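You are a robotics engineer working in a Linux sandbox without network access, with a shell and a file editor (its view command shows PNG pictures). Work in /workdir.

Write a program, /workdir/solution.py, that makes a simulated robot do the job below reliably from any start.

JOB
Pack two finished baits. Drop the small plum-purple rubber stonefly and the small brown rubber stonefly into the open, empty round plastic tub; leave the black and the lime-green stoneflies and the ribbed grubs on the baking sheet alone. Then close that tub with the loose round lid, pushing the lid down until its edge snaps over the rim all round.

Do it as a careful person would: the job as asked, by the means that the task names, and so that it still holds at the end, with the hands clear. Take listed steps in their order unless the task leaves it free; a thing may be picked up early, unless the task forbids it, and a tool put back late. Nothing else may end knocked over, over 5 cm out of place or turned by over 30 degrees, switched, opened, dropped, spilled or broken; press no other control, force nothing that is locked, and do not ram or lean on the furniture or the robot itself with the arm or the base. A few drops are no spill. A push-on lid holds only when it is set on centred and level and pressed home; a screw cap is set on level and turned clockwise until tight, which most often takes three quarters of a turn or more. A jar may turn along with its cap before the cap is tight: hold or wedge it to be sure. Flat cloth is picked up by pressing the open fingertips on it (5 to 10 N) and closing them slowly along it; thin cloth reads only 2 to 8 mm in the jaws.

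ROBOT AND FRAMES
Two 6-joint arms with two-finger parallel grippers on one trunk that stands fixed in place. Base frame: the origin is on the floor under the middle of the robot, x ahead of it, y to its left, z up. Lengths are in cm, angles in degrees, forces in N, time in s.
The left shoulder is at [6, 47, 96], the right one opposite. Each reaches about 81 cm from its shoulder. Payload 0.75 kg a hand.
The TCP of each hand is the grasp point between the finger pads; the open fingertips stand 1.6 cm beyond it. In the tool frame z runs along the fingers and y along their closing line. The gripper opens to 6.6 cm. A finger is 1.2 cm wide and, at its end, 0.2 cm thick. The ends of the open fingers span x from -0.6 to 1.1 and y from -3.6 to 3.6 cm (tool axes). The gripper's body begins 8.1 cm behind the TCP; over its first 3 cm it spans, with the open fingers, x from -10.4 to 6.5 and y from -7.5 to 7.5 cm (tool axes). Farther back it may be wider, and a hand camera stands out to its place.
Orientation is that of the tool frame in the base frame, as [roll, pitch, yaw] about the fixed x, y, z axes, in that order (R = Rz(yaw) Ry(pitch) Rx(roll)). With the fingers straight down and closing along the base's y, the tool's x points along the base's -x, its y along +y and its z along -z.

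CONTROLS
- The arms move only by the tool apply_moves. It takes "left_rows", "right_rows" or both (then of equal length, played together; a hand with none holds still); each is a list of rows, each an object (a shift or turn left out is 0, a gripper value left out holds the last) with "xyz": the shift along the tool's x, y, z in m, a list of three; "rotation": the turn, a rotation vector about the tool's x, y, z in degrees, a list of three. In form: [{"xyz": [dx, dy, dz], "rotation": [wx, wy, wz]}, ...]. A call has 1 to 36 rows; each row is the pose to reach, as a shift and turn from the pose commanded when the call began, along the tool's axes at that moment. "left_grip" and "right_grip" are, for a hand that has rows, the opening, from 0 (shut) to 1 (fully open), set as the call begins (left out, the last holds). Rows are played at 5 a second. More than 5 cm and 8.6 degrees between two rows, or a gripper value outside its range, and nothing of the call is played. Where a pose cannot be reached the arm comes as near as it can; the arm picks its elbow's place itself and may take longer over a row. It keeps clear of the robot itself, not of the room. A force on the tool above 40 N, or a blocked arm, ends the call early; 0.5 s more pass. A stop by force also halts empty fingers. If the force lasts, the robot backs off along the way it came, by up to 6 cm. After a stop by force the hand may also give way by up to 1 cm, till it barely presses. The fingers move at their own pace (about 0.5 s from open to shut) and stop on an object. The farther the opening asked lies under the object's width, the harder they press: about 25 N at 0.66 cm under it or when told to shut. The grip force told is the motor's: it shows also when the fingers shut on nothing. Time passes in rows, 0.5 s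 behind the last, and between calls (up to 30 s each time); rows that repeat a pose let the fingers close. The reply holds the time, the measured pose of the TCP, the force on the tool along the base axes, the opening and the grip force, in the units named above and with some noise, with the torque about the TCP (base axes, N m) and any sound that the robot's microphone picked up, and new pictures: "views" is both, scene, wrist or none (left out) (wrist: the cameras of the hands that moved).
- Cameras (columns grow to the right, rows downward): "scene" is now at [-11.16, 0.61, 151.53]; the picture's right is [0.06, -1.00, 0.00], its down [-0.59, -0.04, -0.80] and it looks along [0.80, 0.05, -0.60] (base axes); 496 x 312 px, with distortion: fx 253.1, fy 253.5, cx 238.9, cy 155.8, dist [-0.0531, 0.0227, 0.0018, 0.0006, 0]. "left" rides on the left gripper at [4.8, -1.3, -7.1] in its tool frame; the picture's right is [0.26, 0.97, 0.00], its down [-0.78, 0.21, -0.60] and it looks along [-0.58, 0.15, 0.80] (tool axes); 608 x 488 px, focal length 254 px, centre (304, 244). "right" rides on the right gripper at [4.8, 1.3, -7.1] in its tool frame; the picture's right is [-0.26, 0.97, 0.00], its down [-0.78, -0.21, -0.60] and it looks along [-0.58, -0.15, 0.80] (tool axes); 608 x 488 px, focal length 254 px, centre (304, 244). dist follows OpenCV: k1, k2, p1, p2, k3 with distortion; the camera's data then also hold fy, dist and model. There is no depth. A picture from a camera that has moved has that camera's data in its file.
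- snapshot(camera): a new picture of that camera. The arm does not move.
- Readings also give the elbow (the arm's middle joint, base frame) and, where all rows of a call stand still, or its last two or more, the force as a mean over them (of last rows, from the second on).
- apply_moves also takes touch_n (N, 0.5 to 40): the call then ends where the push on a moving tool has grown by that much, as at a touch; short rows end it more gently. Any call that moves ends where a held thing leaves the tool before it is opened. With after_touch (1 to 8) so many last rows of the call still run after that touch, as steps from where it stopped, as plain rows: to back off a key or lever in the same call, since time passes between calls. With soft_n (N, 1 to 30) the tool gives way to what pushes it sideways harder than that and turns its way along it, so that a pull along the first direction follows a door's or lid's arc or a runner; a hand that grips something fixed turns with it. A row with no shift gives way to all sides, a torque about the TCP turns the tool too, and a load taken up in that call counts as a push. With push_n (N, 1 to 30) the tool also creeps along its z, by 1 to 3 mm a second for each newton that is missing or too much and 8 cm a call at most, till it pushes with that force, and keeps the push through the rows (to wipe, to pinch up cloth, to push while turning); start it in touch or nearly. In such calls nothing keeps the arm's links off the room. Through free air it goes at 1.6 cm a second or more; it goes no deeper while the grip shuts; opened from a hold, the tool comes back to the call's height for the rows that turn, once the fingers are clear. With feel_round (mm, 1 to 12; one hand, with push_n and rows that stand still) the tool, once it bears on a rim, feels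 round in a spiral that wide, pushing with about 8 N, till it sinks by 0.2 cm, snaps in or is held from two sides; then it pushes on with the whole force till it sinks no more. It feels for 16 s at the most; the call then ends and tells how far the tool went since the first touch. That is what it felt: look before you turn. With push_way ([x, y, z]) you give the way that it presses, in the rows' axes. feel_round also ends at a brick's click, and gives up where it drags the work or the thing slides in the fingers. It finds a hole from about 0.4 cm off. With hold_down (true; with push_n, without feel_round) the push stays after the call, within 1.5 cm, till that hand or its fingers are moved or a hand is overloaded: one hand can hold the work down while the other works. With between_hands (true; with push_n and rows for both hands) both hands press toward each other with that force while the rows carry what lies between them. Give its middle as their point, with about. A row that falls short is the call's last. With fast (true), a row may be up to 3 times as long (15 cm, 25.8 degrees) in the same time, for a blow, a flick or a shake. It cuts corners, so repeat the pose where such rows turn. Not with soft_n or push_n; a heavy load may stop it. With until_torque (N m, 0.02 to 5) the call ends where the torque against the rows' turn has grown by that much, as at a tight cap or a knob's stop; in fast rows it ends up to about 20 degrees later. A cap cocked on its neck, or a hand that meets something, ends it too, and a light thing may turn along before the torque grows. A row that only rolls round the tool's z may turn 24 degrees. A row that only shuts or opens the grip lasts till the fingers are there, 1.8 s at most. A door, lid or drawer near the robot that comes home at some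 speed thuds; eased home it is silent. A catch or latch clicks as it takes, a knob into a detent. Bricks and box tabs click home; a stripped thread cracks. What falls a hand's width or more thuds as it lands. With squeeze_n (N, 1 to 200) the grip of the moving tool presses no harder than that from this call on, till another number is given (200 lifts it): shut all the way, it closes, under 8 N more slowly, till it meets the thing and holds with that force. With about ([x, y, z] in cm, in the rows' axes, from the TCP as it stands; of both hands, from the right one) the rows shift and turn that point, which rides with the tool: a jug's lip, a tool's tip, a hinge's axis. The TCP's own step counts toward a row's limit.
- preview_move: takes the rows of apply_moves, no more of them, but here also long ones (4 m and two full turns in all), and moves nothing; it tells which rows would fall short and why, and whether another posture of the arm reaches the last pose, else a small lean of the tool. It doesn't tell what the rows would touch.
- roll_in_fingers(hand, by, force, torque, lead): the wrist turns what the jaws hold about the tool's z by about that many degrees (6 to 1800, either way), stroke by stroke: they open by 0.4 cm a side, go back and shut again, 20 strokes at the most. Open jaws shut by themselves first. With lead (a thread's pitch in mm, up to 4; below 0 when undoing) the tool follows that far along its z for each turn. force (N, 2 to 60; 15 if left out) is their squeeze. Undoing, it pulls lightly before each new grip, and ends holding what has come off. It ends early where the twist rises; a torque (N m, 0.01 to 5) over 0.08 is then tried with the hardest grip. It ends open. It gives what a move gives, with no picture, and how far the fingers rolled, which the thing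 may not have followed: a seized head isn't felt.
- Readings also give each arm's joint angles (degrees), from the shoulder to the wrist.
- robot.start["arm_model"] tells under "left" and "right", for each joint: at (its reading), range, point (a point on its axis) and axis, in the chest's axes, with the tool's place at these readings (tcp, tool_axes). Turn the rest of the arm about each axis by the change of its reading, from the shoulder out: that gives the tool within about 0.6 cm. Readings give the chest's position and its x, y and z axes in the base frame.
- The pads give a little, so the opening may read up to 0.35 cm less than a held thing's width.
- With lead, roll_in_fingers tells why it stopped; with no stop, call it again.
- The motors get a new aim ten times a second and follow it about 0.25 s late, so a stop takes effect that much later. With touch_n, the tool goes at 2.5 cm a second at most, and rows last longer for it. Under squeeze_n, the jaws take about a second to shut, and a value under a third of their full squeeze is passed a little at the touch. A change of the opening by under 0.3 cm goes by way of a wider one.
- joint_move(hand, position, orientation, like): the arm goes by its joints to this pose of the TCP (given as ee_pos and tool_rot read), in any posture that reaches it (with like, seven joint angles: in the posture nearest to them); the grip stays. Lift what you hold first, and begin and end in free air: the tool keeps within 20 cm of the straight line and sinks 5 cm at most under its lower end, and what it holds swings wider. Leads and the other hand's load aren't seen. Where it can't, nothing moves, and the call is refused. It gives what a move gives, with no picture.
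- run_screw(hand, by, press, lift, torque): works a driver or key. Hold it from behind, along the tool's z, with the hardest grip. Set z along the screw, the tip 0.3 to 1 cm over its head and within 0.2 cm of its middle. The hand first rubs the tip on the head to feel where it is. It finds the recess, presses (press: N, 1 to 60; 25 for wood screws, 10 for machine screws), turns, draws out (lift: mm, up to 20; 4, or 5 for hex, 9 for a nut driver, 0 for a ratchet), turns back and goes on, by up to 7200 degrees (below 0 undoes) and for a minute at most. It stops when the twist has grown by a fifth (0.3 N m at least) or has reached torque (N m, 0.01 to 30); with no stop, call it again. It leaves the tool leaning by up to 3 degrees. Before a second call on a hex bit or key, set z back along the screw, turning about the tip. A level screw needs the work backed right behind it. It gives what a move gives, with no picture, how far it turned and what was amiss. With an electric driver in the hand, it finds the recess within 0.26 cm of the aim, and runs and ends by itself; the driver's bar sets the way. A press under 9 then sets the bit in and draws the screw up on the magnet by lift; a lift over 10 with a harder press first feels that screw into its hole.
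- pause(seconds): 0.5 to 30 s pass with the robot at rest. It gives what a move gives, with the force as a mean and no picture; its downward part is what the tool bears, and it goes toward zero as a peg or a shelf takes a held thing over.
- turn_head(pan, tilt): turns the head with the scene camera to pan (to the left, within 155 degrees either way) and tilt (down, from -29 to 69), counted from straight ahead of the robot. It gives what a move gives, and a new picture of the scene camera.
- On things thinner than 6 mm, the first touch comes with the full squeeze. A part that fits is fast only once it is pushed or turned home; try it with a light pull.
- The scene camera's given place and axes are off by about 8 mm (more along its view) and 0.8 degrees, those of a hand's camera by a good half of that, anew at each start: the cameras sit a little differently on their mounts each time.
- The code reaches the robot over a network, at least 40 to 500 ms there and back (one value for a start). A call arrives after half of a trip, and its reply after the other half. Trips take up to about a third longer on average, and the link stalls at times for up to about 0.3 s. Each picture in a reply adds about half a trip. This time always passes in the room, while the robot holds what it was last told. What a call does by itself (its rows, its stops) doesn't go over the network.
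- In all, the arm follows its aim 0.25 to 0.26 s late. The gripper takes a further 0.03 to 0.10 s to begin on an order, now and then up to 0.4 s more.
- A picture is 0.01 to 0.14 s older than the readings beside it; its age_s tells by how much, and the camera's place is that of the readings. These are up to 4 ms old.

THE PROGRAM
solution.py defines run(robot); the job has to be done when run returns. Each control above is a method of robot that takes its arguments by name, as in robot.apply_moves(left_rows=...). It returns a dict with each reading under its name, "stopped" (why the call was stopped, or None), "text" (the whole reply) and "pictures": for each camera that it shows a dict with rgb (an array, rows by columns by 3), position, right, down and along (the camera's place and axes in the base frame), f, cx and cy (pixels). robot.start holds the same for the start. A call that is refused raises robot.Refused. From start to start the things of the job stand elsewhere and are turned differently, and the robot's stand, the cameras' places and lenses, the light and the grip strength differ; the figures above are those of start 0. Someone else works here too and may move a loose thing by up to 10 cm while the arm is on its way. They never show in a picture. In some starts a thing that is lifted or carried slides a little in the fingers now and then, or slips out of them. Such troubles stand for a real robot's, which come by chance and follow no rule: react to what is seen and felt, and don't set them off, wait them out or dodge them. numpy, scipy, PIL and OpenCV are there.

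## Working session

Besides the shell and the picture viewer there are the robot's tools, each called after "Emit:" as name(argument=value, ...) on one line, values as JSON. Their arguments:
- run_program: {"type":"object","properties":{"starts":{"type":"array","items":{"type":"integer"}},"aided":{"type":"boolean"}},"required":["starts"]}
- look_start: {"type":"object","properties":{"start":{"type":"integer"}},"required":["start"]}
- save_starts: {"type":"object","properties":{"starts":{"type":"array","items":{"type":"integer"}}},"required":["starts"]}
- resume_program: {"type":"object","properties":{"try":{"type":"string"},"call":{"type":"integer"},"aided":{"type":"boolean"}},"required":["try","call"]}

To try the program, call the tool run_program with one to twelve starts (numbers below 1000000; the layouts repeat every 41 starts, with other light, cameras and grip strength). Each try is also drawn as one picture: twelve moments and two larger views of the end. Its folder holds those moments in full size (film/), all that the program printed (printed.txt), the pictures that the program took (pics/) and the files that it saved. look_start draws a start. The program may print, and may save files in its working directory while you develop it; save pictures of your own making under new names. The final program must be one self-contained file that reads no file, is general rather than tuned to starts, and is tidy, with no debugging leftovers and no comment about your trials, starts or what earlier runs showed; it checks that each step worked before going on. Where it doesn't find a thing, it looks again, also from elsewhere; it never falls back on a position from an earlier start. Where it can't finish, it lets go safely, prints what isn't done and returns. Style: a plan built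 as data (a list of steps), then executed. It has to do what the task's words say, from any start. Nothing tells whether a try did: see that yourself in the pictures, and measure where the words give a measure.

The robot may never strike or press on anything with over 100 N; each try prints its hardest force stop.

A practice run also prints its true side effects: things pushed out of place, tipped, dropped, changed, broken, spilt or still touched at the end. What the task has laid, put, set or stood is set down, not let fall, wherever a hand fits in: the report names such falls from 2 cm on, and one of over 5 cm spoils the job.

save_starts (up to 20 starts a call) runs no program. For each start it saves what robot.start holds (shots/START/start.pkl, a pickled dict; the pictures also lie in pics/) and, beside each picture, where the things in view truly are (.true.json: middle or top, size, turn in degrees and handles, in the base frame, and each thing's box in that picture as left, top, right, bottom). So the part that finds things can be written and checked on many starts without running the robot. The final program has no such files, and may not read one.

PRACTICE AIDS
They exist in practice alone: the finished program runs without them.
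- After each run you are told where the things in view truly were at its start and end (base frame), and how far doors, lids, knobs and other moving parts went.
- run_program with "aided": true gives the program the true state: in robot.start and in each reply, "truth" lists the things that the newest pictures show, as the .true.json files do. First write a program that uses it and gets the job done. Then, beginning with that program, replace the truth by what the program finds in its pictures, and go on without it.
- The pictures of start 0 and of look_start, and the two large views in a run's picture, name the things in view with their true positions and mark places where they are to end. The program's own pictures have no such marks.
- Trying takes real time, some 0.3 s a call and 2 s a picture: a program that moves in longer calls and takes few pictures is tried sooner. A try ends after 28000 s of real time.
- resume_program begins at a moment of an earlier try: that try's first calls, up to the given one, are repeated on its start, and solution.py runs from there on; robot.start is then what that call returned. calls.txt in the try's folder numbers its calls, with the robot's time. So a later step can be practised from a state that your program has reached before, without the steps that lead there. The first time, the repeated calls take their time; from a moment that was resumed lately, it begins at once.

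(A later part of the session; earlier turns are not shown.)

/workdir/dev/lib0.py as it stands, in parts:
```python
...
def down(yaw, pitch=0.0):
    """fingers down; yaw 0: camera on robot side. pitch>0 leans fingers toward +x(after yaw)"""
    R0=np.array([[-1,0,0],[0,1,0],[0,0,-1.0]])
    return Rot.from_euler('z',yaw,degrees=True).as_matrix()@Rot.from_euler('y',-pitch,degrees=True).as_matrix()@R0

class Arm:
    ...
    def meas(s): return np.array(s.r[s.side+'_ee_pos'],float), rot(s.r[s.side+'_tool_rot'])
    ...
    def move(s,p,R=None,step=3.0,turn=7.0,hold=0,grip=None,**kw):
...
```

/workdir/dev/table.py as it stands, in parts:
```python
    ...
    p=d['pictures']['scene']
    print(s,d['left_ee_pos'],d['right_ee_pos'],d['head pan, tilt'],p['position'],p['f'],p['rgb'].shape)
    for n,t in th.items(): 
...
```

View /workdir/dev/a.png

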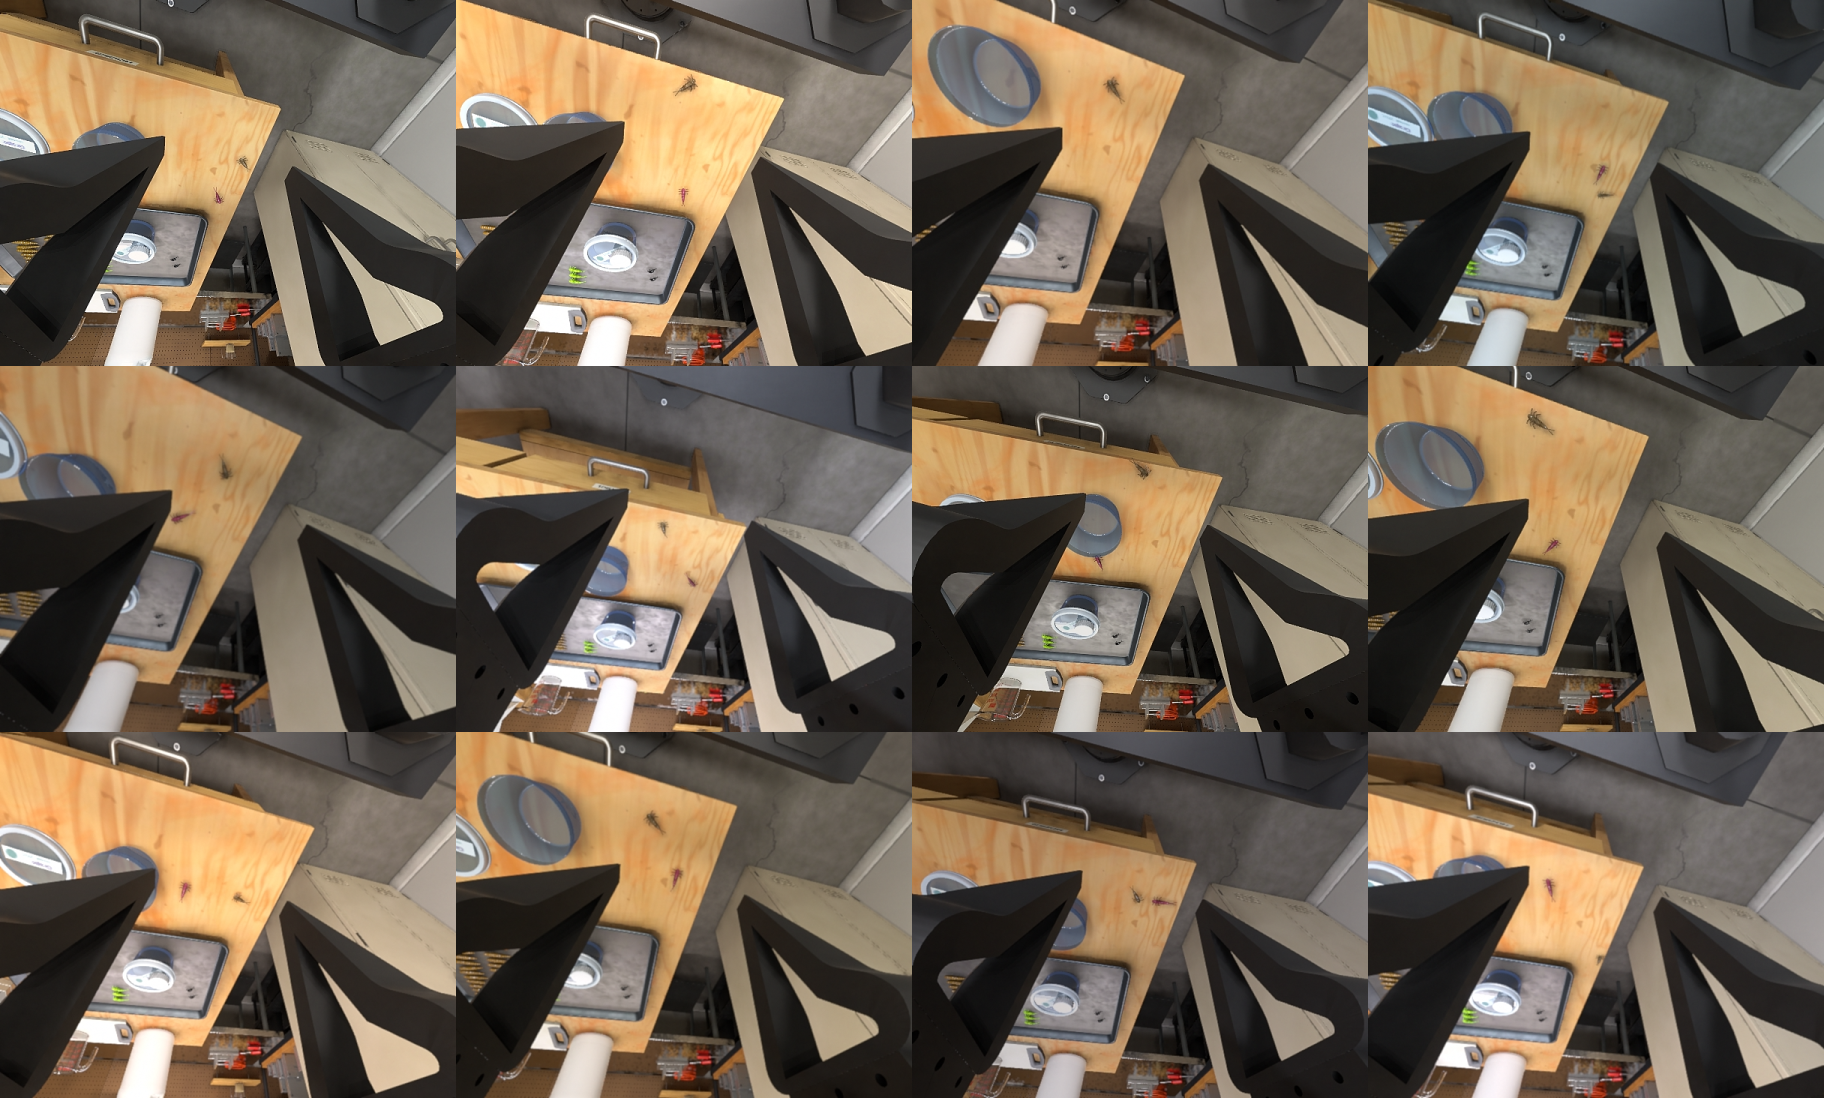

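```bash
cd /workdir; cat dev/lib0.py > solution.py; cat >> solution.py <<'E'

def brief(r,side):
    keep=[l for l in r['text'].split('\n') if not l.startswith(('left' if side=='right' else 'right','chest','head'))]
    print('   ',' | '.join(keep))

def run(robot):
    A=Arm(robot,'right')
    lid=np.array([42.0,-5.0,94.6])
    out=[]
    A.move(lid+[0,-10,14],down(0),grip=0)
    for off in [(0,-8),(0,-5.1),(0,-2),(0,0)]:
        r=A.move(lid+[off[0],off[1],6],down(0),hold=2)
        r=A.move(lid+[off[0],off[1],4.5],down(0),hold=2,views='wrist'); out.append(r)
        r=robot.apply_moves(right_rows=[dict(xyz=[0,0,0.002*k]) for k in range(1,21)],touch_n=5,views='wrist'); brief(r,'right'); out.append(r)
        r=robot.pause(seconds=1); brief(r,'right')
        r=robot.apply_moves(right_rows=[dict(xyz=[0,0,0])]*8,push_n=6); brief(r,'right')
        r=robot.apply_moves(right_rows=[dict(xyz=[0,0,-0.01*k]) for k in range(1,5)]); brief(r,'right')
        A.r=r; m,Rm=A.meas(); A.p[2]=m[2]
    pickle.dump(out,open('out.pkl','wb'))
E
```

```text
(no output)
```

Emit:
run_program(starts=[1], aided=true)

```text
start 1: the program ran to its end; ended at 49 s after 25 calls; force stops 0; side effects: none; picture: runs/005_start1/film.png
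truly, at the start (base frame, cm): plum stonefly middle [48.0, 14.9, 94.3], turned 144.0 degrees; bait tub middle [32.2, 14.1, 97.0], turned 81.0 degrees; brown stonefly middle [45.3, 20.6, 94.3], turned -118.0 degrees; jug cap middle [61.9, 17.0, 101.2], turned -90.0 degrees; tub lid middle [42.0, -5.0, 94.6], turned -90.0 degrees; tool drawer middle [43.6, -32.4, 83.5], slid to 0.0 (shut 0.0, open 30.0); tub lid middle [62.9, 14.7, 99.9], turned -90.0 degrees; hook drawer middle [43.6, 10.4, 83.5], slid to 0.0 (shut 0.0, open 30.0); plastisol puck middle [62.9, 14.7, 96.7], turned -90.0 degrees; bait tub middle [62.9, 14.7, 97.4], turned -90.0 degrees; chartreuse bottle cap middle [56.0, -82.0, 108.0], turned -90.0 degrees
truly, at the end (base frame, cm): plum stonefly middle [48.0, 14.9, 94.3], turned 144.0 degrees; bait tub middle [32.2, 14.1, 97.0], turned 81.0 degrees; brown stonefly middle [45.3, 20.6, 94.3], turned -118.0 degrees; tub lid middle [42.0, -5.0, 94.6], turned -90.0 degrees; hook drawer middle [43.6, 10.4, 83.5], slid to 0.0 (shut 0.0, open 30.0); olive grub middle [66.6, -12.1, 94.9], turned -88.0 degrees; olive grub middle [68.0, -4.6, 94.9], turned -88.0 degrees; olive grub middle [68.5, -12.1, 94.9], turned -89.0 degrees; olive grub middle [70.0, -4.6, 94.9], turned -88.0 degrees; tub lid middle [62.9, 14.7, 99.9], turned -90.0 degrees; plastisol puck middle [62.9, 14.7, 96.7], turned -90.0 degrees; bait tub middle [62.9, 14.7, 97.4], turned -90.0 degrees; olive grub middle [70.5, -12.2, 94.9], turned -88.0 degrees; jug cap middle [61.9, 17.0, 101.2], turned -90.0 degrees; olive grub middle [72.0, -5.0, 94.9], turned -88.0 degrees; tool drawer middle [43.6, -32.4, 83.5], slid to 0.0 (shut 0.0, open 30.0)
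truly, parts that move: tool drawer slides from 0 (shut) to 300 (open) mm: 0 at the start, 0 to 0 on the way, 0 at the end; hook drawer slides from 0 (shut) to 300 (open) mm: 0 at the start, 0 to 0 on the way, 0 at the end
t: [-179.4, 0.1, 179.8] | right_force: [-21.2, -25.0, -11.6] | right_ft_torque: [0.25, -0.23, 0.0] | right_opening: 0.02 | right_grasp_force: 26.0 | right_joint angles: [48.0, 43.2, 0.0, 32.6, -0.5, 104.6, 48.0] | right_elbow: [22.73, -28.74, 114.03] | right joints allow a turn about the tool's z of: [120.0, -220.0]
right cmd [ 42.   -5.  100.6] meas [ 42.04  -5.22 100.58] rot err [-0.7 -0.   0. ] F [-7.8, -10.2, -1.4] open 0.02 stop None J [49.4, 53.2, 0.0, 14.7, -0.5, 112.7, 49.2]
right cmd [42.  -5.  99.1] meas [42.24 -5.   97.05] rot err [-2.2   1.3   0.02] F [23.5, 26.1, 6.7] open 0.02 stop None J [49.4, 51.4, 0.0, 25.1, -0.5, 106.0, 49.2]
    time: 43.3 | right_ee_pos: [42.2, -5.05, 96.98] | right_tool_rot: [-178.5, -0.7, 180.0] | right_force: [21.5, 25.3, 13.7] | right_ft_torque: [-0.38, 0.2, -0.04] | right_opening: 0.02 | right_grasp_force: 26.4 | right_joint angles: [49.4, 48.7, 0.0, 30.6, -0.4, 102.3, 49.3] | right_elbow: [23.19, -26.8, 111.17] | right joints allow a turn about the tool's z of: [120.0, -220.0] | stopped in row 7 (right hand): the force on the tool changed by as much as was asked; the commanded pose now lies on the row's line, as far along as the tool got
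    time: 45.1 | right_ee_pos: [42.17, -5.06, 96.98] | right_tool_rot: [-178.9, -0.3, 180.0] | right_force: [21.8, 23.5, 12.9] | right_mean force: [20.89, 24.32, 13.4] | right_ft_torque: [-0.31, 0.39, 0.04] | right_opening: 0.02 | right_grasp_force: 25.8 | right_joint angles: [49.4, 47.5, 0.0, 32.8, -0.4, 100.8, 49.3] | right_elbow: [23.0, -26.93, 111.95]
    time: 47.4 | right_ee_pos: [42.16, -5.07, 96.98] | right_tool_rot: [-179.2, -0.1, 180.0] | right_force: [19.6, 21.6, 13.8] | right_mean force: [20.47, 23.78, 14.49] | right_ft_torque: [-0.33, 0.37, 0.05] | right_opening: 0.02 | right_grasp_force: 25.8 | right_joint angles: [49.4, 46.9, 0.0, 33.9, -0.5, 99.9, 49.3] | right_elbow: [22.81, -27.26, 112.19] | right joints allow a turn about the tool's z of: [120.0, -220.0]
    time: 48.8 | right_ee_pos: [42.04, -5.24, 100.71] | right_tool_rot: [-179.3, 0.1, 179.8] | right_force: [-8.2, -10.2, -1.0] | right_ft_torque: [0.31, -0.17, 0.02] | right_opening: 0.02 | right_grasp_force: 26.3 | right_joint angles: [49.4, 52.9, 0.0, 14.9, -0.5, 112.6, 49.3] | right_elbow: [23.76, -26.02, 109.35] | right hand out of reach, approached as far as the arm can: row 4 (row 4: the arm is stretched; short by 0.6 cm and 0.0 degrees) | right joints allow a turn about the tool's z of: [120.0, -220.0]
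```

```bash
cd /workdir; cat $(ls -d runs/* | tail -1)/printed.txt | sed 's/right_//g'
```

```text
right cmd [ 42.  -15.  108.6] meas [ 42.02 -15.19 108.44] rot err [-0.5  0.2 -0.1] F [-18.5, -16.9, -14.2] open 0.02 stop None J [41.6, 28.6, 0.0, 44.1, -0.2, 107.8, 41.6]
right cmd [ 42.  -13.  100.6] meas [ 42.16 -13.09 100.3 ] rot err [-0.7  0.3 -0.2] F [9.1, 6.5, 7.3] open 0.02 stop None J [43.3, 29.2, 0.0, 58.9, -0.3, 92.6, 43.4]
right cmd [ 42.  -13.   99.1] meas [ 42.17 -13.05  98.78] rot err [-0.7  0.3 -0.2] F [7.0, 6.2, 6.0] open 0.02 stop None J [43.3, 29.3, 0.0, 61.7, -0.3, 89.7, 43.4]
    time: 10.8 | ee_pos: [42.02, -13.14, 95.88] | tool_rot: [-179.2, -0.3, 179.9] | force: [-11.2, -9.7, -3.9] | ft_torque: [0.15, -0.13, 0.05] | opening: 0.02 | grasp_force: 25.6 | joint angles: [43.4, 29.3, 0.0, 67.1, -0.3, 84.3, 43.5] | elbow: [20.63, -33.22, 119.51] | right joints allow a turn about the tool's z of: [130.0, -210.0] | stopped in row 19 (right hand): the force on the tool changed by as much as was asked; the commanded pose now lies on the row's line, as far along as the tool got
    time: 12.6 | ee_pos: [42.05, -13.12, 95.89] | tool_rot: [-179.3, -0.3, 179.9] | force: [-2.6, -2.2, 0.5] | mean force: [-2.31, -2.24, 0.61] | ft_torque: [-0.26, 0.24, 0.0] | opening: 0.02 | grasp_force: 25.6 | joint angles: [43.4, 29.4, 0.0, 67.1, -0.3, 84.3, 43.5] | elbow: [20.63, -33.22, 119.51]
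    time: 14.9 | ee_pos: [42.1, -13.07, 95.71] | tool_rot: [-179.6, 0.1, 179.9] | force: [11.1, 8.9, 18.2] | mean force: [5.6, 5.13, 10.58] | ft_torque: [-0.42, 0.55, 0.03] | opening: 0.02 | grasp_force: 26.0 | joint angles: [43.4, 29.2, 0.0, 67.7, -0.3, 83.3, 43.5] | elbow: [20.68, -33.52, 119.15] | right joints allow a turn about the tool's z of: [130.0, -210.0]
    time: 16.4 | ee_pos: [42.02, -13.18, 98.46] | tool_rot: [-179.0, -0.6, 179.8] | force: [-13.6, -12.5, -8.3] | ft_torque: [0.28, -0.25, 0.04] | opening: 0.02 | grasp_force: 25.8 | joint angles: [43.4, 29.1, 0.0, 62.6, -0.3, 89.4, 43.5] | elbow: [20.68, -33.52, 119.15] | right joints allow a turn about the tool's z of: [130.0, -210.0]
right cmd [ 42.  -10.1 100.6] meas [ 42.05 -10.28 101.03] rot err [-0.7  0.2 -0.1] F [-19.3, -21.8, -10.0] open 0.02 stop None J [45.6, 34.5, 0.0, 48.6, -0.3, 97.6, 45.7]
right cmd [ 42.  -10.1  99.1] meas [ 42.19 -10.16  99.6 ] rot err [-0.6  0.1 -0.1] F [6.8, 7.6, 7.9] open 0.02 stop None J [45.7, 34.6, 0.0, 51.1, -0.3, 94.8, 45.7]
    time: 22.8 | ee_pos: [42.13, -10.17, 96.94] | tool_rot: [-179.0, -0.4, 179.9] | force: [-12.2, -11.9, -5.6] | ft_torque: [0.28, -0.27, 0.01] | opening: 0.02 | grasp_force: 25.5 | joint angles: [45.7, 34.6, 0.0, 56.1, -0.3, 90.3, 45.7] | elbow: [21.38, -31.23, 117.14] | right joints allow a turn about the tool's z of: [130.0, -220.0] | stopped in row 14 (right hand): the force on the tool changed by as much as was asked; the commanded pose now lies on the row's line, as far along as the tool got
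    time: 24.6 | ee_pos: [42.12, -10.16, 96.94] | tool_rot: [-179.0, -0.4, 179.9] | force: [2.2, 0.6, 1.2] | mean force: [-0.99, -1.14, -0.65] | ft_torque: [0.07, -0.08, 0.03] | opening: 0.02 | grasp_force: 26.4 | joint angles: [45.7, 34.7, 0.0, 56.1, -0.3, 90.3, 45.7] | elbow: [21.38, -31.23, 117.14]
    time: 26.8 | ee_pos: [42.14, -10.15, 96.92] | tool_rot: [-179.3, -0.1, 180.0] | force: [13.4, 12.4, 15.0] | mean force: [10.21, 9.95, 11.38] | ft_torque: [-0.36, 0.42, 0.03] | opening: 0.02 | grasp_force: 25.6 | joint angles: [45.7, 34.3, 0.0, 56.7, -0.4, 89.6, 45.7] | elbow: [21.09, -31.46, 117.42] | right joints allow a turn about the tool's z of: [130.0, -220.0]
    time: 28.3 | ee_pos: [42.04, -10.3, 100.66] | tool_rot: [-179.3, -0.1, 179.9] | force: [-19.1, -19.7, -9.3] | ft_torque: [0.22, -0.3, 0.04] | opening: 0.02 | grasp_force: 26.3 | joint angles: [45.7, 34.2, 0.0, 49.6, -0.3, 96.7, 45.7] | elbow: [21.09, -31.46, 117.42] | right joints allow a turn about the tool's z of: [130.0, -220.0]
right cmd [ 42.   -7.  100.6] meas [ 42.22  -7.19 100.59] rot err [-0.7  0.1 -0.1] F [-21.2, -25.5, -10.9] open 0.02 stop None J [47.9, 42.8, 0.0, 34.5, -0.3, 103.3, 47.9]
right cmd [42.  -7.  99.1] meas [42.27 -7.06 97.96] rot err [-1.6   0.9  -0.09] F [17.6, 20.3, 7.5] open 0.02 stop None J [47.9, 43.1, 0.0, 39.0, -0.3, 99.7, 47.9]
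    time: 32.9 | ee_pos: [42.24, -7.04, 96.93] | tool_rot: [-178.2, -1.1, 179.9] | force: [20.4, 22.4, 12.0] | ft_torque: [-0.33, 0.36, 0.0] | opening: 0.02 | grasp_force: 25.5 | joint angles: [47.9, 43.0, 0.0, 41.2, -0.4, 97.8, 47.9] | elbow: [22.44, -28.69, 114.19] | right joints allow a turn about the tool's z of: [120.0, -220.0] | stopped in row 5 (right hand): the force on the tool changed by as much as was asked; the commanded pose now lies on the row's line, as far along as the tool got
    time: 34.7 | ee_pos: [42.22, -7.06, 96.94] | tool_rot: [-178.8, -0.5, 179.9] | force: [20.3, 20.8, 11.4] | mean force: [20.62, 22.08, 11.85] | ft_torque: [-0.29, 0.38, 0.04] | opening: 0.02 | grasp_force: 26.0 | joint angles: [48.0, 41.9, 0.0, 43.2, -0.4, 96.2, 48.0] | elbow: [22.21, -28.86, 114.06]
    time: 37.0 | ee_pos: [42.21, -7.06, 96.94] | tool_rot: [-179.0, -0.2, 179.9] | force: [19.3, 20.2, 14.8] | mean force: [20.02, 21.13, 13.23] | ft_torque: [-0.29, 0.37, 0.01] | opening: 0.02 | grasp_force: 25.6 | joint angles: [48.0, 41.4, 0.0, 44.1, -0.5, 95.4, 48.0] | elbow: [22.51, -28.84, 114.84] | right joints allow a turn about the tool's z of: [120.0, -220.0]
    time: 38.5 | ee_pos: [42.13, -7.15, 101.17] | tool_rot: [-179.4, 0.1, 179.8] | force: [-21.2, -25.0, -11.6] | ft_torque: [0.25, -0.23, 0.0] | opening: 0.02 | grasp_force: 26.0 | joint angles: [48.0, 43.2, 0.0, 32.6, -0.5, 104.6, 48.0] | elbow: [22.73, -28.74, 114.03] | right joints allow a turn about the tool's z of: [120.0, -220.0]
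right cmd [ 42.   -5.  100.6] meas [ 42.04  -5.22 100.58] rot err [-0.7 -0.   0. ] F [-7.8, -10.2, -1.4] open 0.02 stop None J [49.4, 53.2, 0.0, 14.7, -0.5, 112.7, 49.2]
right cmd [42.  -5.  99.1] meas [42.24 -5.   97.05] rot err [-2.2   1.3   0.02] F [23.5, 26.1, 6.7] open 0.02 stop None J [49.4, 51.4, 0.0, 25.1, -0.5, 106.0, 49.2]
    time: 43.3 | ee_pos: [42.2, -5.05, 96.98] | tool_rot: [-178.5, -0.7, 180.0] | force: [21.5, 25.3, 13.7] | ft_torque: [-0.38, 0.2, -0.04] | opening: 0.02 | grasp_force: 26.4 | joint angles: [49.4, 48.7, 0.0, 30.6, -0.4, 102.3, 49.3] | elbow: [23.19, -26.8, 111.17] | right joints allow a turn about the tool's z of: [120.0, -220.0] | stopped in row 7 (right hand): the force on the tool changed by as much as was asked; the commanded pose now lies on the row's line, as far along as the tool got
    time: 45.1 | ee_pos: [42.17, -5.06, 96.98] | tool_rot: [-178.9, -0.3, 180.0] | force: [21.8, 23.5, 12.9] | mean force: [20.89, 24.32, 13.4] | ft_torque: [-0.31, 0.39, 0.04] | opening: 0.02 | grasp_force: 25.8 | joint angles: [49.4, 47.5, 0.0, 32.8, -0.4, 100.8, 49.3] | elbow: [23.0, -26.93, 111.95]
    time: 47.4 | ee_pos: [42.16, -5.07, 96.98] | tool_rot: [-179.2, -0.1, 180.0] | force: [19.6, 21.6, 13.8] | mean force: [20.47, 23.78, 14.49] | ft_torque: [-0.33, 0.37, 0.05] | opening: 0.02 | grasp_force: 25.8 | joint angles: [49.4, 46.9, 0.0, 33.9, -0.5, 99.9, 49.3] | elbow: [22.81, -27.26, 112.19] | right joints allow a turn about the tool's z of: [120.0, -220.0]
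    time: 48.8 | ee_pos: [42.04, -5.24, 100.71] | tool_rot: [-179.3, 0.1, 179.8] | force: [-8.2, -10.2, -1.0] | ft_torque: [0.31, -0.17, 0.02] | opening: 0.02 | grasp_force: 26.3 | joint angles: [49.4, 52.9, 0.0, 14.9, -0.5, 112.6, 49.3] | elbow: [23.76, -26.02, 109.35] | right hand out of reach, approached as far as the arm can: row 4 (row 4: the arm is stretched; short by 0.6 cm and 0.0 degrees) | right joints allow a turn about the tool's z of: [120.0, -220.0]
```

```bash
cd /workdir; cat > dev/geo.py <<'E'
import numpy as np, cv2
def axes(p): return np.column_stack([p['right'],p['down'],p['along']])
def project(p,P):
    c=(np.asarray(P,float)-p['position'])@axes(p); x=c[...,0]/c[...,2]; y=c[...,1]/c[...,2]
    if p.get('dist') is not None:
        k1,k2,p1,p2,k3=p['dist']; r2=x*x+y*y; g=1+k1*r2+k2*r2**2+k3*r2**3
        x,y=x*g+2*p1*x*y+p2*(r2+2*x*x), y*g+p1*(r2+2*y*y)+2*p2*x*y
    return np.stack([p['cx']+p['f']*x,p['cy']+p.get('fy',p['f'])*y],-1), c[...,2]
def topview(p,z=94,x0=0,x1=100,y0=-70,y1=60,s=6):
    X,Y=np.meshgrid(np.arange(x1,x0,-1/s),np.arange(y1,y0,-1/s),indexing='ij')
    uv,d=project(p,np.stack([X,Y,np.full_like(X,z)],-1)); uv[d<1]=-1
    im=cv2.remap(p['rgb'],uv[...,0].astype('f4'),uv[...,1].astype('f4'),cv2.INTER_CUBIC)
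    for x in range(x0,x1,10): cv2.line(im,(0,int((x1-x)*s)),(im.shape[1],int((x1-x)*s)),(0,255,255),1); cv2.putText(im,str(x),(0,int((x1-x)*s)),0,0.4,(0,255,255))
    for y in range(y0,y1,10): cv2.line(im,(int((y1-y)*s),0),(int((y1-y)*s),im.shape[0]),(0,255,255),1); cv2.putText(im,str(y),(int((y1-y)*s),12),0,0.4,(0,255,255))
    return im
E
python3 - <<'E'
import sys; sys.path.insert(0,'/workdir/dev')
from geo import *; import pickle
ims=[topview(pickle.load(open(f'/workdir/shots/{s}/start.pkl','rb'))['pictures']['scene']) for s in [0,11,13,8]]
cv2.imwrite('/workdir/dev/a.png',np.vstack([np.hstack(ims[:2]),np.hstack(ims[2:])])[...,::-1])
E
```

```text
(no output)
```

View /workdir/dev/a.png

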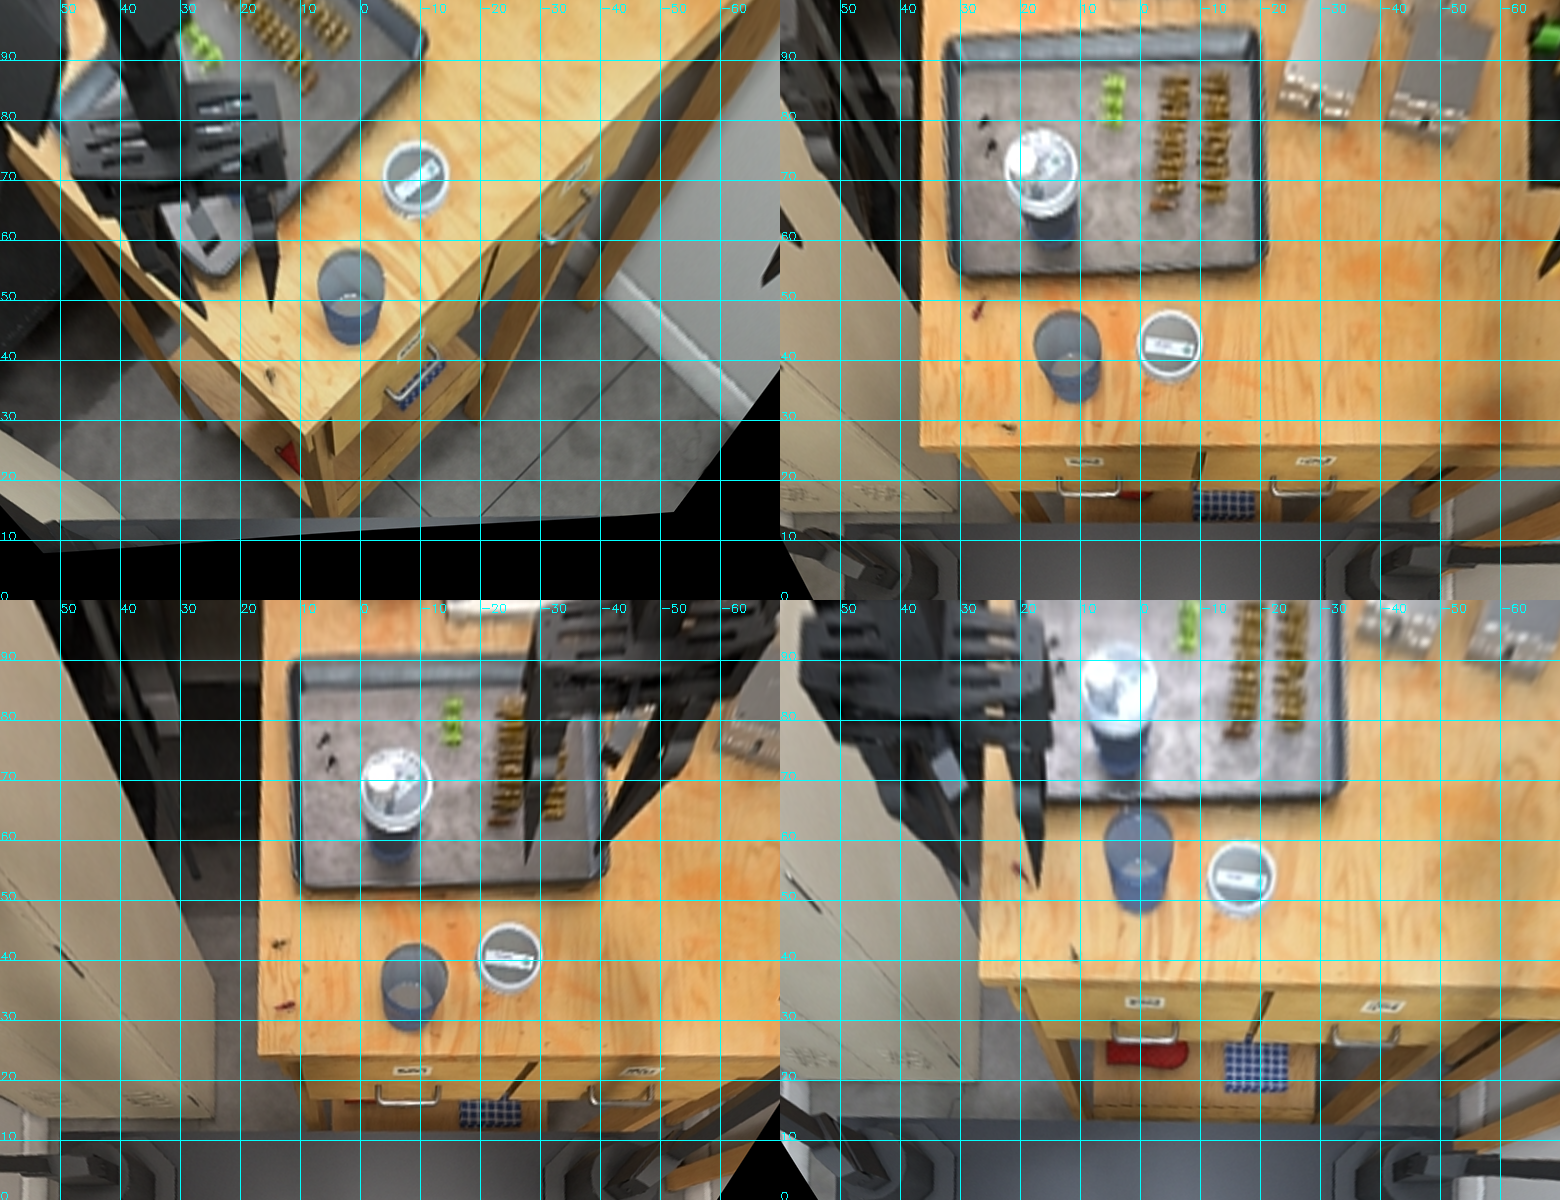

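```bash
cd /workdir; cat >> dev/lib0.py <<'E'

UP,FORE,HAND,BEND=30.59,30.0,20.0,11.23
def Ry(a): return Rot.from_euler('y',a,degrees=True).as_matrix()
def Rz(a): return Rot.from_euler('z',a,degrees=True).as_matrix()
def shoulder(side): return np.array([6,47 if side=='left' else -47,96.0])
def fk(side,q):
    R1=Rz(q[0]); w=shoulder(side)+R1@(Ry(q[1]+BEND)[:,2]*UP+Ry(q[1]+q[2])[:,2]*FORE)
    R=R1@Ry(q[1]+q[2])@Rz(q[3])@Ry(q[4])@Rz(q[5])
    return w+HAND*R[:,2],R
def ik(side,p,R,near=None):
    w=np.asarray(p)-HAND*R[:,2]-shoulder(side); d=np.linalg.norm(w)
    c=(d*d-UP**2-FORE**2)/(2*UP*FORE)
    if c>1: return None
    e=np.arccos(c); a=np.degrees(np.arctan2(w[1],w[0]))
    q2=np.degrees(np.arctan2(np.hypot(*w[:2]),w[2])-np.arctan2(FORE*np.sin(e),UP+FORE*c))-BEND
    q3=np.degrees(e)+BEND
    W=(Rz(a)@Ry(q2+q3)).T@R
    q4,q5,q6=Rot.from_matrix(W).as_euler('ZYZ',degrees=True)
    return np.array([a,q2,q3,q4,q5,q6])
def joints(r,side):
    j=np.array(r[side+'_joint angles'])[[0,1,3,4,5,6]]
    return j*([-1,1,1,-1,1,-1] if side=='left' else 1)
E
cat dev/lib0.py > solution.py; cat >> solution.py <<'E'

def run(robot):
    T=robot.start['truth']
    lid=np.array(min([t for t in T if t['name']=='tub lid'],key=lambda t:t['centre'][2])['centre'])
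    tub=np.array(min([t for t in T if t['name']=='bait tub'],key=lambda t:t['centre'][2])['centre'])
    A=Arm(robot,'right'); B=Arm(robot,'left')
    print(robot.preview_move(right_rows=[dict(xyz=[0,0,0.01])]))
    B.move([30,40,118],down(0))
    out=[]; rng=np.random.default_rng(0)
    az=lambda p:np.degrees(np.arctan2(p[1]+47,p[0]-6))
    for p,yaw,pitch in [(lid+[-5,-5,14],None,0),(lid+[0,-2,10],None,10),(lid+[-1,0,8],None,25),(lid+[-4,0,12],0,0),(lid+[-10,0,8],0,30),(lid+[-4,0,12],90,0),(lid+[-3,0,12],None,45)]:
        R=down(az(p) if yaw is None else yaw,pitch)
        r=A.move(p,R,hold=2,views='wrist'); out.append((A.p.copy(),A.R.copy(),r))
    for k in range(25):
        d=rng.normal(size=3); d*=rng.choice([0.3,1,2.5])/np.linalg.norm(d)
        if k==0: p0=lid+[-3,-3,15]; p=p0
        p=p+d-0.15*(p-p0)
        r=A.move(p,down(az(p0)+rng.normal()*2,15+rng.normal()*2),hold=k%2*3); out.append((A.p.copy(),A.R.copy(),r))
    Rs=np.array(shoulder('right'))
    for r0 in [0]:
        R=down(az(tub),35)
        r=A.move(tub+[-2,-4,12],R,hold=2,views='wrist'); out.append((A.p.copy(),A.R.copy(),r))
    pickle.dump(out,open('out.pkl','wb'))
E
sed -i 's/^        print(s.side,.cmd.*$/        if s.r["stopped"]: print(s.r["stopped"])/' solution.py
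```

```text
(no output)
```

Emit:
run_program(starts=[1,2,13], aided=true)

```text
start 1: the program ran to its end; ended at 55 s after 35 calls; force stops 0; side effects: none; picture: runs/006_start1/film.png
truly, at the start (base frame, cm): plum stonefly middle [48.0, 14.9, 94.3], turned 144.0 degrees; bait tub middle [32.2, 14.1, 97.0], turned 81.0 degrees; brown stonefly middle [45.3, 20.6, 94.3], turned -118.0 degrees; jug cap middle [61.9, 17.0, 101.2], turned -90.0 degrees; tub lid middle [42.0, -5.0, 94.6], turned -90.0 degrees; tool drawer middle [43.6, -32.4, 83.5], slid to 0.0 (shut 0.0, open 30.0); tub lid middle [62.9, 14.7, 99.9], turned -90.0 degrees; hook drawer middle [43.6, 10.4, 83.5], slid to 0.0 (shut 0.0, open 30.0); plastisol puck middle [62.9, 14.7, 96.7], turned -90.0 degrees; bait tub middle [62.9, 14.7, 97.4], turned -90.0 degrees; chartreuse bottle cap middle [56.0, -82.0, 108.0], turned -90.0 degrees
truly, at the end (base frame, cm): plum stonefly middle [48.0, 14.9, 94.3], turned 144.0 degrees; bait tub middle [32.2, 14.1, 97.0], turned 81.0 degrees; brown stonefly middle [45.3, 20.6, 94.3], turned -118.0 degrees; tub lid middle [42.0, -5.0, 94.6], turned -90.0 degrees; hook drawer middle [43.6, 10.4, 83.5], slid to 0.0 (shut 0.0, open 30.0); jug cap middle [61.9, 17.0, 101.2], turned -90.0 degrees; tub lid middle [62.9, 14.7, 99.9], turned -90.0 degrees; plastisol puck middle [62.9, 14.7, 96.7], turned -90.0 degrees; bait tub middle [62.9, 14.7, 97.4], turned -90.0 degrees; baking sheet middle [72.0, 5.6, 95.2], turned -88.0 degrees; olive grub middle [66.6, -12.1, 94.9], turned -88.0 degrees
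truly, parts that move: tool drawer slides from 0 (shut) to 300 (open) mm: 0 at the start, 0 to 0 on the way, 0 at the end; hook drawer slides from 0 (shut) to 300 (open) mm: 0 at the start, 0 to 0 on the way, 0 at the end
{'stopped': None, 'text': 'every row is in reach', 'every row is in reach': '', 'truth': [{'name': 'plum stonefly', 'centre': [48.0, 14.9, 94.3], 'size': [3.6, 0.8, 0.7], 'yaw': 144.0, 'tilt': 0, 'foot_top_z': [94.0, 94.7]}, {'name': 'bait tub', 'centre': [32.2, 14.1, 97.0], 'size': [10.3, 10.1, 5.9], 'yaw': 81.0, 'tilt': 0, 'foot_top_z': [94.0, 99.9]}, {'name': 'brown stonefly', 'centre': [45.3, 20.6, 94.3], 'size': [2.7, 0.8, 0.7], 'yaw': -118.0, 'tilt': 0, 'foot_top_z': [94.0, 94.7]}, {'name': 'jug cap', 'centre': [61.9, 17.0, 101.2], 'size': [4.4, 4.3, 1.4], 'yaw': -90.0, 'tilt': 0, 'foot_top_z': [100.5, 101.9]}, {'name': 'tub lid', 'centre': [42.0, -5.0, 94.6], 'size': [11.4, 11.4, 1.2], 'yaw': -90.0, 'tilt': 0, 'foot_top_z': [94.0, 95.2]}, {'name': 'tool drawer', 'centre': [43.6, -32.4, 83.5], 'handles': [[23.1, -32.4, 84.0]], 'moves': 'slides', 'axis': [-1.0, 0.0, 0.0], 'now': 0.0, 'shut_open': [0.0, 30.0]}, {'name': 'tub lid', 'centre': [62.9, 14.7, 99.9], 'size': [11.4, 11.4, 1.2], 'yaw': -90.0, 'tilt': 0, 'foot_top_z': [99.3, 100.5]}, {'name': 'hook drawer', 'centre': [43.6, 10.4, 83.5], 'handles': [[23.1, 10.4, 84.0]], 'moves': 'slides', 'axis': [-1.0, 0.0, 0.0], 'now': 0.0, 'shut_open': [0.0, 30.0]}, {'name': 'plastisol puck', 'centre': [62.9, 14.7, 96.7], 'size': [8.6, 8.6, 3.8], 'yaw': -90.0, 'tilt': 0, 'foot_top_z': [94.8, 98.6]}, {'name': 'bait tub', 'centre': [62.9, 14.7, 97.4], 'size': [10.3, 10.1, 5.9], 'yaw': -90.0, 'tilt': 0, 'foot_top_z': [94.4, 100.3]}, {'name': 'chartreuse bottle cap', 'centre': [56.0, -82.0, 108.0], 'size': [2.4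, 2.4, 4.3], 'yaw': -90.0, 'tilt': 0, 'foot_top_z': [105.8, 110.1]}], 'pictures': {}}

start 2: the program ran to its end; ended at 52 s after 35 calls; force stops 0; side effects: none; picture: runs/006_start2/film.png
truly, at the start (base frame, cm): plum stonefly middle [52.5, 27.0, 94.3], turned 27.0 degrees; bait tub middle [43.7, 7.9, 97.0], turned 99.0 degrees; brown stonefly middle [42.5, 29.9, 94.3], turned -133.0 degrees; tool drawer middle [48.6, -37.4, 83.5], slid to 0.0 (shut 0.0, open 30.0); jug cap middle [66.9, 12.0, 101.2], turned -90.0 degrees; tub lid middle [47.0, -10.0, 94.6], turned -90.0 degrees; hook drawer middle [48.6, 5.4, 83.5], slid to 0.0 (shut 0.0, open 30.0); tub lid middle [67.9, 9.7, 99.9], turned -90.0 degrees
truly, at the end (base frame, cm): plum stonefly middle [52.5, 27.0, 94.3], turned 27.0 degrees; bait tub middle [43.7, 7.9, 97.0], turned 99.0 degrees; brown stonefly middle [42.5, 29.9, 94.3], turned -133.0 degrees; tub lid middle [47.0, -10.0, 94.6], turned -90.0 degrees; hook drawer middle [48.6, 5.4, 83.5], slid to 0.0 (shut 0.0, open 30.0); jug cap middle [66.9, 12.0, 101.2], turned -90.0 degrees; tub lid middle [67.9, 9.7, 99.9], turned -90.0 degrees; plastisol puck middle [67.9, 9.7, 96.7], turned -90.0 degrees; bait tub middle [67.9, 9.7, 97.4], turned -90.0 degrees; amber grub middle [70.3, -8.8, 94.9]; olive grub middle [73.0, -9.6, 94.9], turned -88.0 degrees; baking sheet middle [77.0, 0.6, 95.2], turned -88.0 degrees; olive grub middle [75.0, -9.6, 94.9], turned -88.0 degrees; olive grub middle [77.0, -10.0, 94.9], turned -88.0 degrees; olive grub middle [78.9, -10.1, 94.9], turned -89.0 degrees; olive grub middle [77.5, -17.2, 94.9], turned -90.0 degrees
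truly, parts that move: tool drawer slides from 0 (shut) to 300 (open) mm: 0 at the start, 0 to 0 on the way, 0 at the end; hook drawer slides from 0 (shut) to 300 (open) mm: 0 at the start, 0 to 0 on the way, 0 at the end
{'stopped': None, 'text': 'every row is in reach', 'every row is in reach': '', 'truth': [{'name': 'plum stonefly', 'centre': [52.5, 27.0, 94.3], 'size': [3.6, 0.8, 0.7], 'yaw': 27.0, 'tilt': 0, 'foot_top_z': [94.0, 94.7]}, {'name': 'bait tub', 'centre': [43.7, 7.9, 97.0], 'size': [10.3, 10.1, 5.9], 'yaw': 99.0, 'tilt': 0, 'foot_top_z': [94.0, 99.9]}, {'name': 'brown stonefly', 'centre': [42.5, 29.9, 94.3], 'size': [2.7, 0.8, 0.7], 'yaw': -133.0, 'tilt': 0, 'foot_top_z': [94.0, 94.7]}, {'name': 'tool drawer', 'centre': [48.6, -37.4, 83.5], 'handles': [[28.1, -37.4, 84.0]], 'moves': 'slides', 'axis': [-1.0, 0.0, 0.0], 'now': 0.0, 'shut_open': [0.0, 30.0]}, {'name': 'jug cap', 'centre': [66.9, 12.0, 101.2], 'size': [4.4, 4.3, 1.4], 'yaw': -90.0, 'tilt': 0, 'foot_top_z': [100.5, 101.9]}, {'name': 'tub lid', 'centre': [47.0, -10.0, 94.6], 'size': [11.4, 11.4, 1.2], 'yaw': -90.0, 'tilt': 0, 'foot_top_z': [94.0, 95.2]}, {'name': 'hook drawer', 'centre': [48.6, 5.4, 83.5], 'handles': [[28.1, 5.4, 84.0]], 'moves': 'slides', 'axis': [-1.0, 0.0, 0.0], 'now': 0.0, 'shut_open': [0.0, 30.0]}, {'name': 'tub lid', 'centre': [67.9, 9.7, 99.9], 'size': [11.4, 11.4, 1.2], 'yaw': -90.0, 'tilt': 0, 'foot_top_z': [99.3, 100.5]}], 'pictures': {}}

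start 13: the program ran to its end; ended at 52 s after 35 calls; force stops 0; side effects: none; picture: runs/006_start13/film.png
truly, at the start (base frame, cm): plum stonefly middle [33.9, 13.0, 94.3], turned -75.0 degrees; bait tub middle [34.0, -8.1, 97.0], turned -121.0 degrees; brown stonefly middle [44.7, 13.6, 94.3], turned 108.0 degrees; tub lid middle [42.0, -25.0, 94.6], turned -90.0 degrees; hook drawer middle [43.6, -9.6, 83.5], slid to 0.0 (shut 0.0, open 30.0); jug cap middle [61.9, -3.0, 101.2], turned -90.0 degrees; tub lid middle [62.9, -5.3, 99.9], turned -90.0 degrees; plastisol puck middle [62.9, -5.3, 96.7], turned -90.0 degrees; bait tub middle [62.9, -5.3, 97.4], turned -90.0 degrees; amber grub middle [65.3, -23.8, 94.9]; olive grub middle [68.0, -24.6, 94.9], turned -88.0 degrees
truly, at the end (base frame, cm): bait tub middle [34.0, -8.1, 97.0], turned -121.0 degrees; brown stonefly middle [44.7, 13.6, 94.3], turned 108.0 degrees; tub lid middle [42.0, -25.0, 94.6], turned -90.0 degrees; hook drawer middle [43.6, -9.6, 83.5], slid to 0.0 (shut 0.0, open 30.0); jug cap middle [61.9, -3.0, 101.2], turned -90.0 degrees; tub lid middle [62.9, -5.3, 99.9], turned -90.0 degrees; plastisol puck middle [62.9, -5.3, 96.7], turned -90.0 degrees; bait tub middle [62.9, -5.3, 97.4], turned -90.0 degrees; amber grub middle [65.3, -23.8, 94.9]; olive grub middle [68.0, -24.6, 94.9], turned -88.0 degrees; olive grub middle [70.0, -24.6, 94.9], turned -88.0 degrees; baking sheet middle [72.0, -14.4, 95.2], turned -88.0 degrees; olive grub middle [72.0, -25.0, 94.9], turned -88.0 degrees
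truly, parts that move: hook drawer slides from 0 (shut) to 300 (open) mm: 0 at the start, 0 to 0 on the way, 0 at the end; tool drawer slides from 0 (shut) to 300 (open) mm: 0 at the start, 0 to 0 on the way, 0 at the end
{'stopped': None, 'text': 'every row is in reach', 'every row is in reach': '', 'truth': [{'name': 'plum stonefly', 'centre': [33.9, 13.0, 94.3], 'size': [3.6, 0.8, 0.7], 'yaw': -75.0, 'tilt': 0, 'foot_top_z': [94.0, 94.7]}, {'name': 'bait tub', 'centre': [34.0, -8.1, 97.0], 'size': [10.3, 10.1, 5.9], 'yaw': -121.0, 'tilt': 0, 'foot_top_z': [94.0, 99.9]}, {'name': 'brown stonefly', 'centre': [44.7, 13.6, 94.3], 'size': [2.7, 0.8, 0.7], 'yaw': 108.0, 'tilt': 0, 'foot_top_z': [94.0, 94.7]}, {'name': 'tub lid', 'centre': [42.0, -25.0, 94.6], 'size': [11.4, 11.4, 1.2], 'yaw': -90.0, 'tilt': 0, 'foot_top_z': [94.0, 95.2]}, {'name': 'hook drawer', 'centre': [43.6, -9.6, 83.5], 'handles': [[23.1, -9.6, 84.0]], 'moves': 'slides', 'axis': [-1.0, 0.0, 0.0], 'now': 0.0, 'shut_open': [0.0, 30.0]}, {'name': 'jug cap', 'centre': [61.9, -3.0, 101.2], 'size': [4.4, 4.3, 1.4], 'yaw': -90.0, 'tilt': 0, 'foot_top_z': [100.5, 101.9]}, {'name': 'tub lid', 'centre': [62.9, -5.3, 99.9], 'size': [11.4, 11.4, 1.2], 'yaw': -90.0, 'tilt': 0, 'foot_top_z': [99.3, 100.5]}, {'name': 'plastisol puck', 'centre': [62.9, -5.3, 96.7], 'size': [8.6, 8.6, 3.8], 'yaw': -90.0, 'tilt': 0, 'foot_top_z': [94.8, 98.6]}, {'name': 'bait tub', 'centre': [62.9, -5.3, 97.4], 'size': [10.3, 10.1, 5.9], 'yaw': -90.0, 'tilt': 0, 'foot_top_z': [94.4, 100.3]}, {'name': 'amber grub', 'centre': [65.3, -23.8, 94.9], 'corners': [[65.5, -26.1, 94.9], [65.3, -21.7, 94.9], [64.9, -21.7, 95.0], [65.3, -26.1, 94.7]], 'top_z': 95.4}, {'name': 'olive grub', 'centre': [68.0, -24.6, 94.9], 'size': [5.5, 1.1, 0.9], 'yaw':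 -88.0, 'tilt': 0, 'foot_top_z': [94.4, 95.3]}], 'pictures': {}}
```

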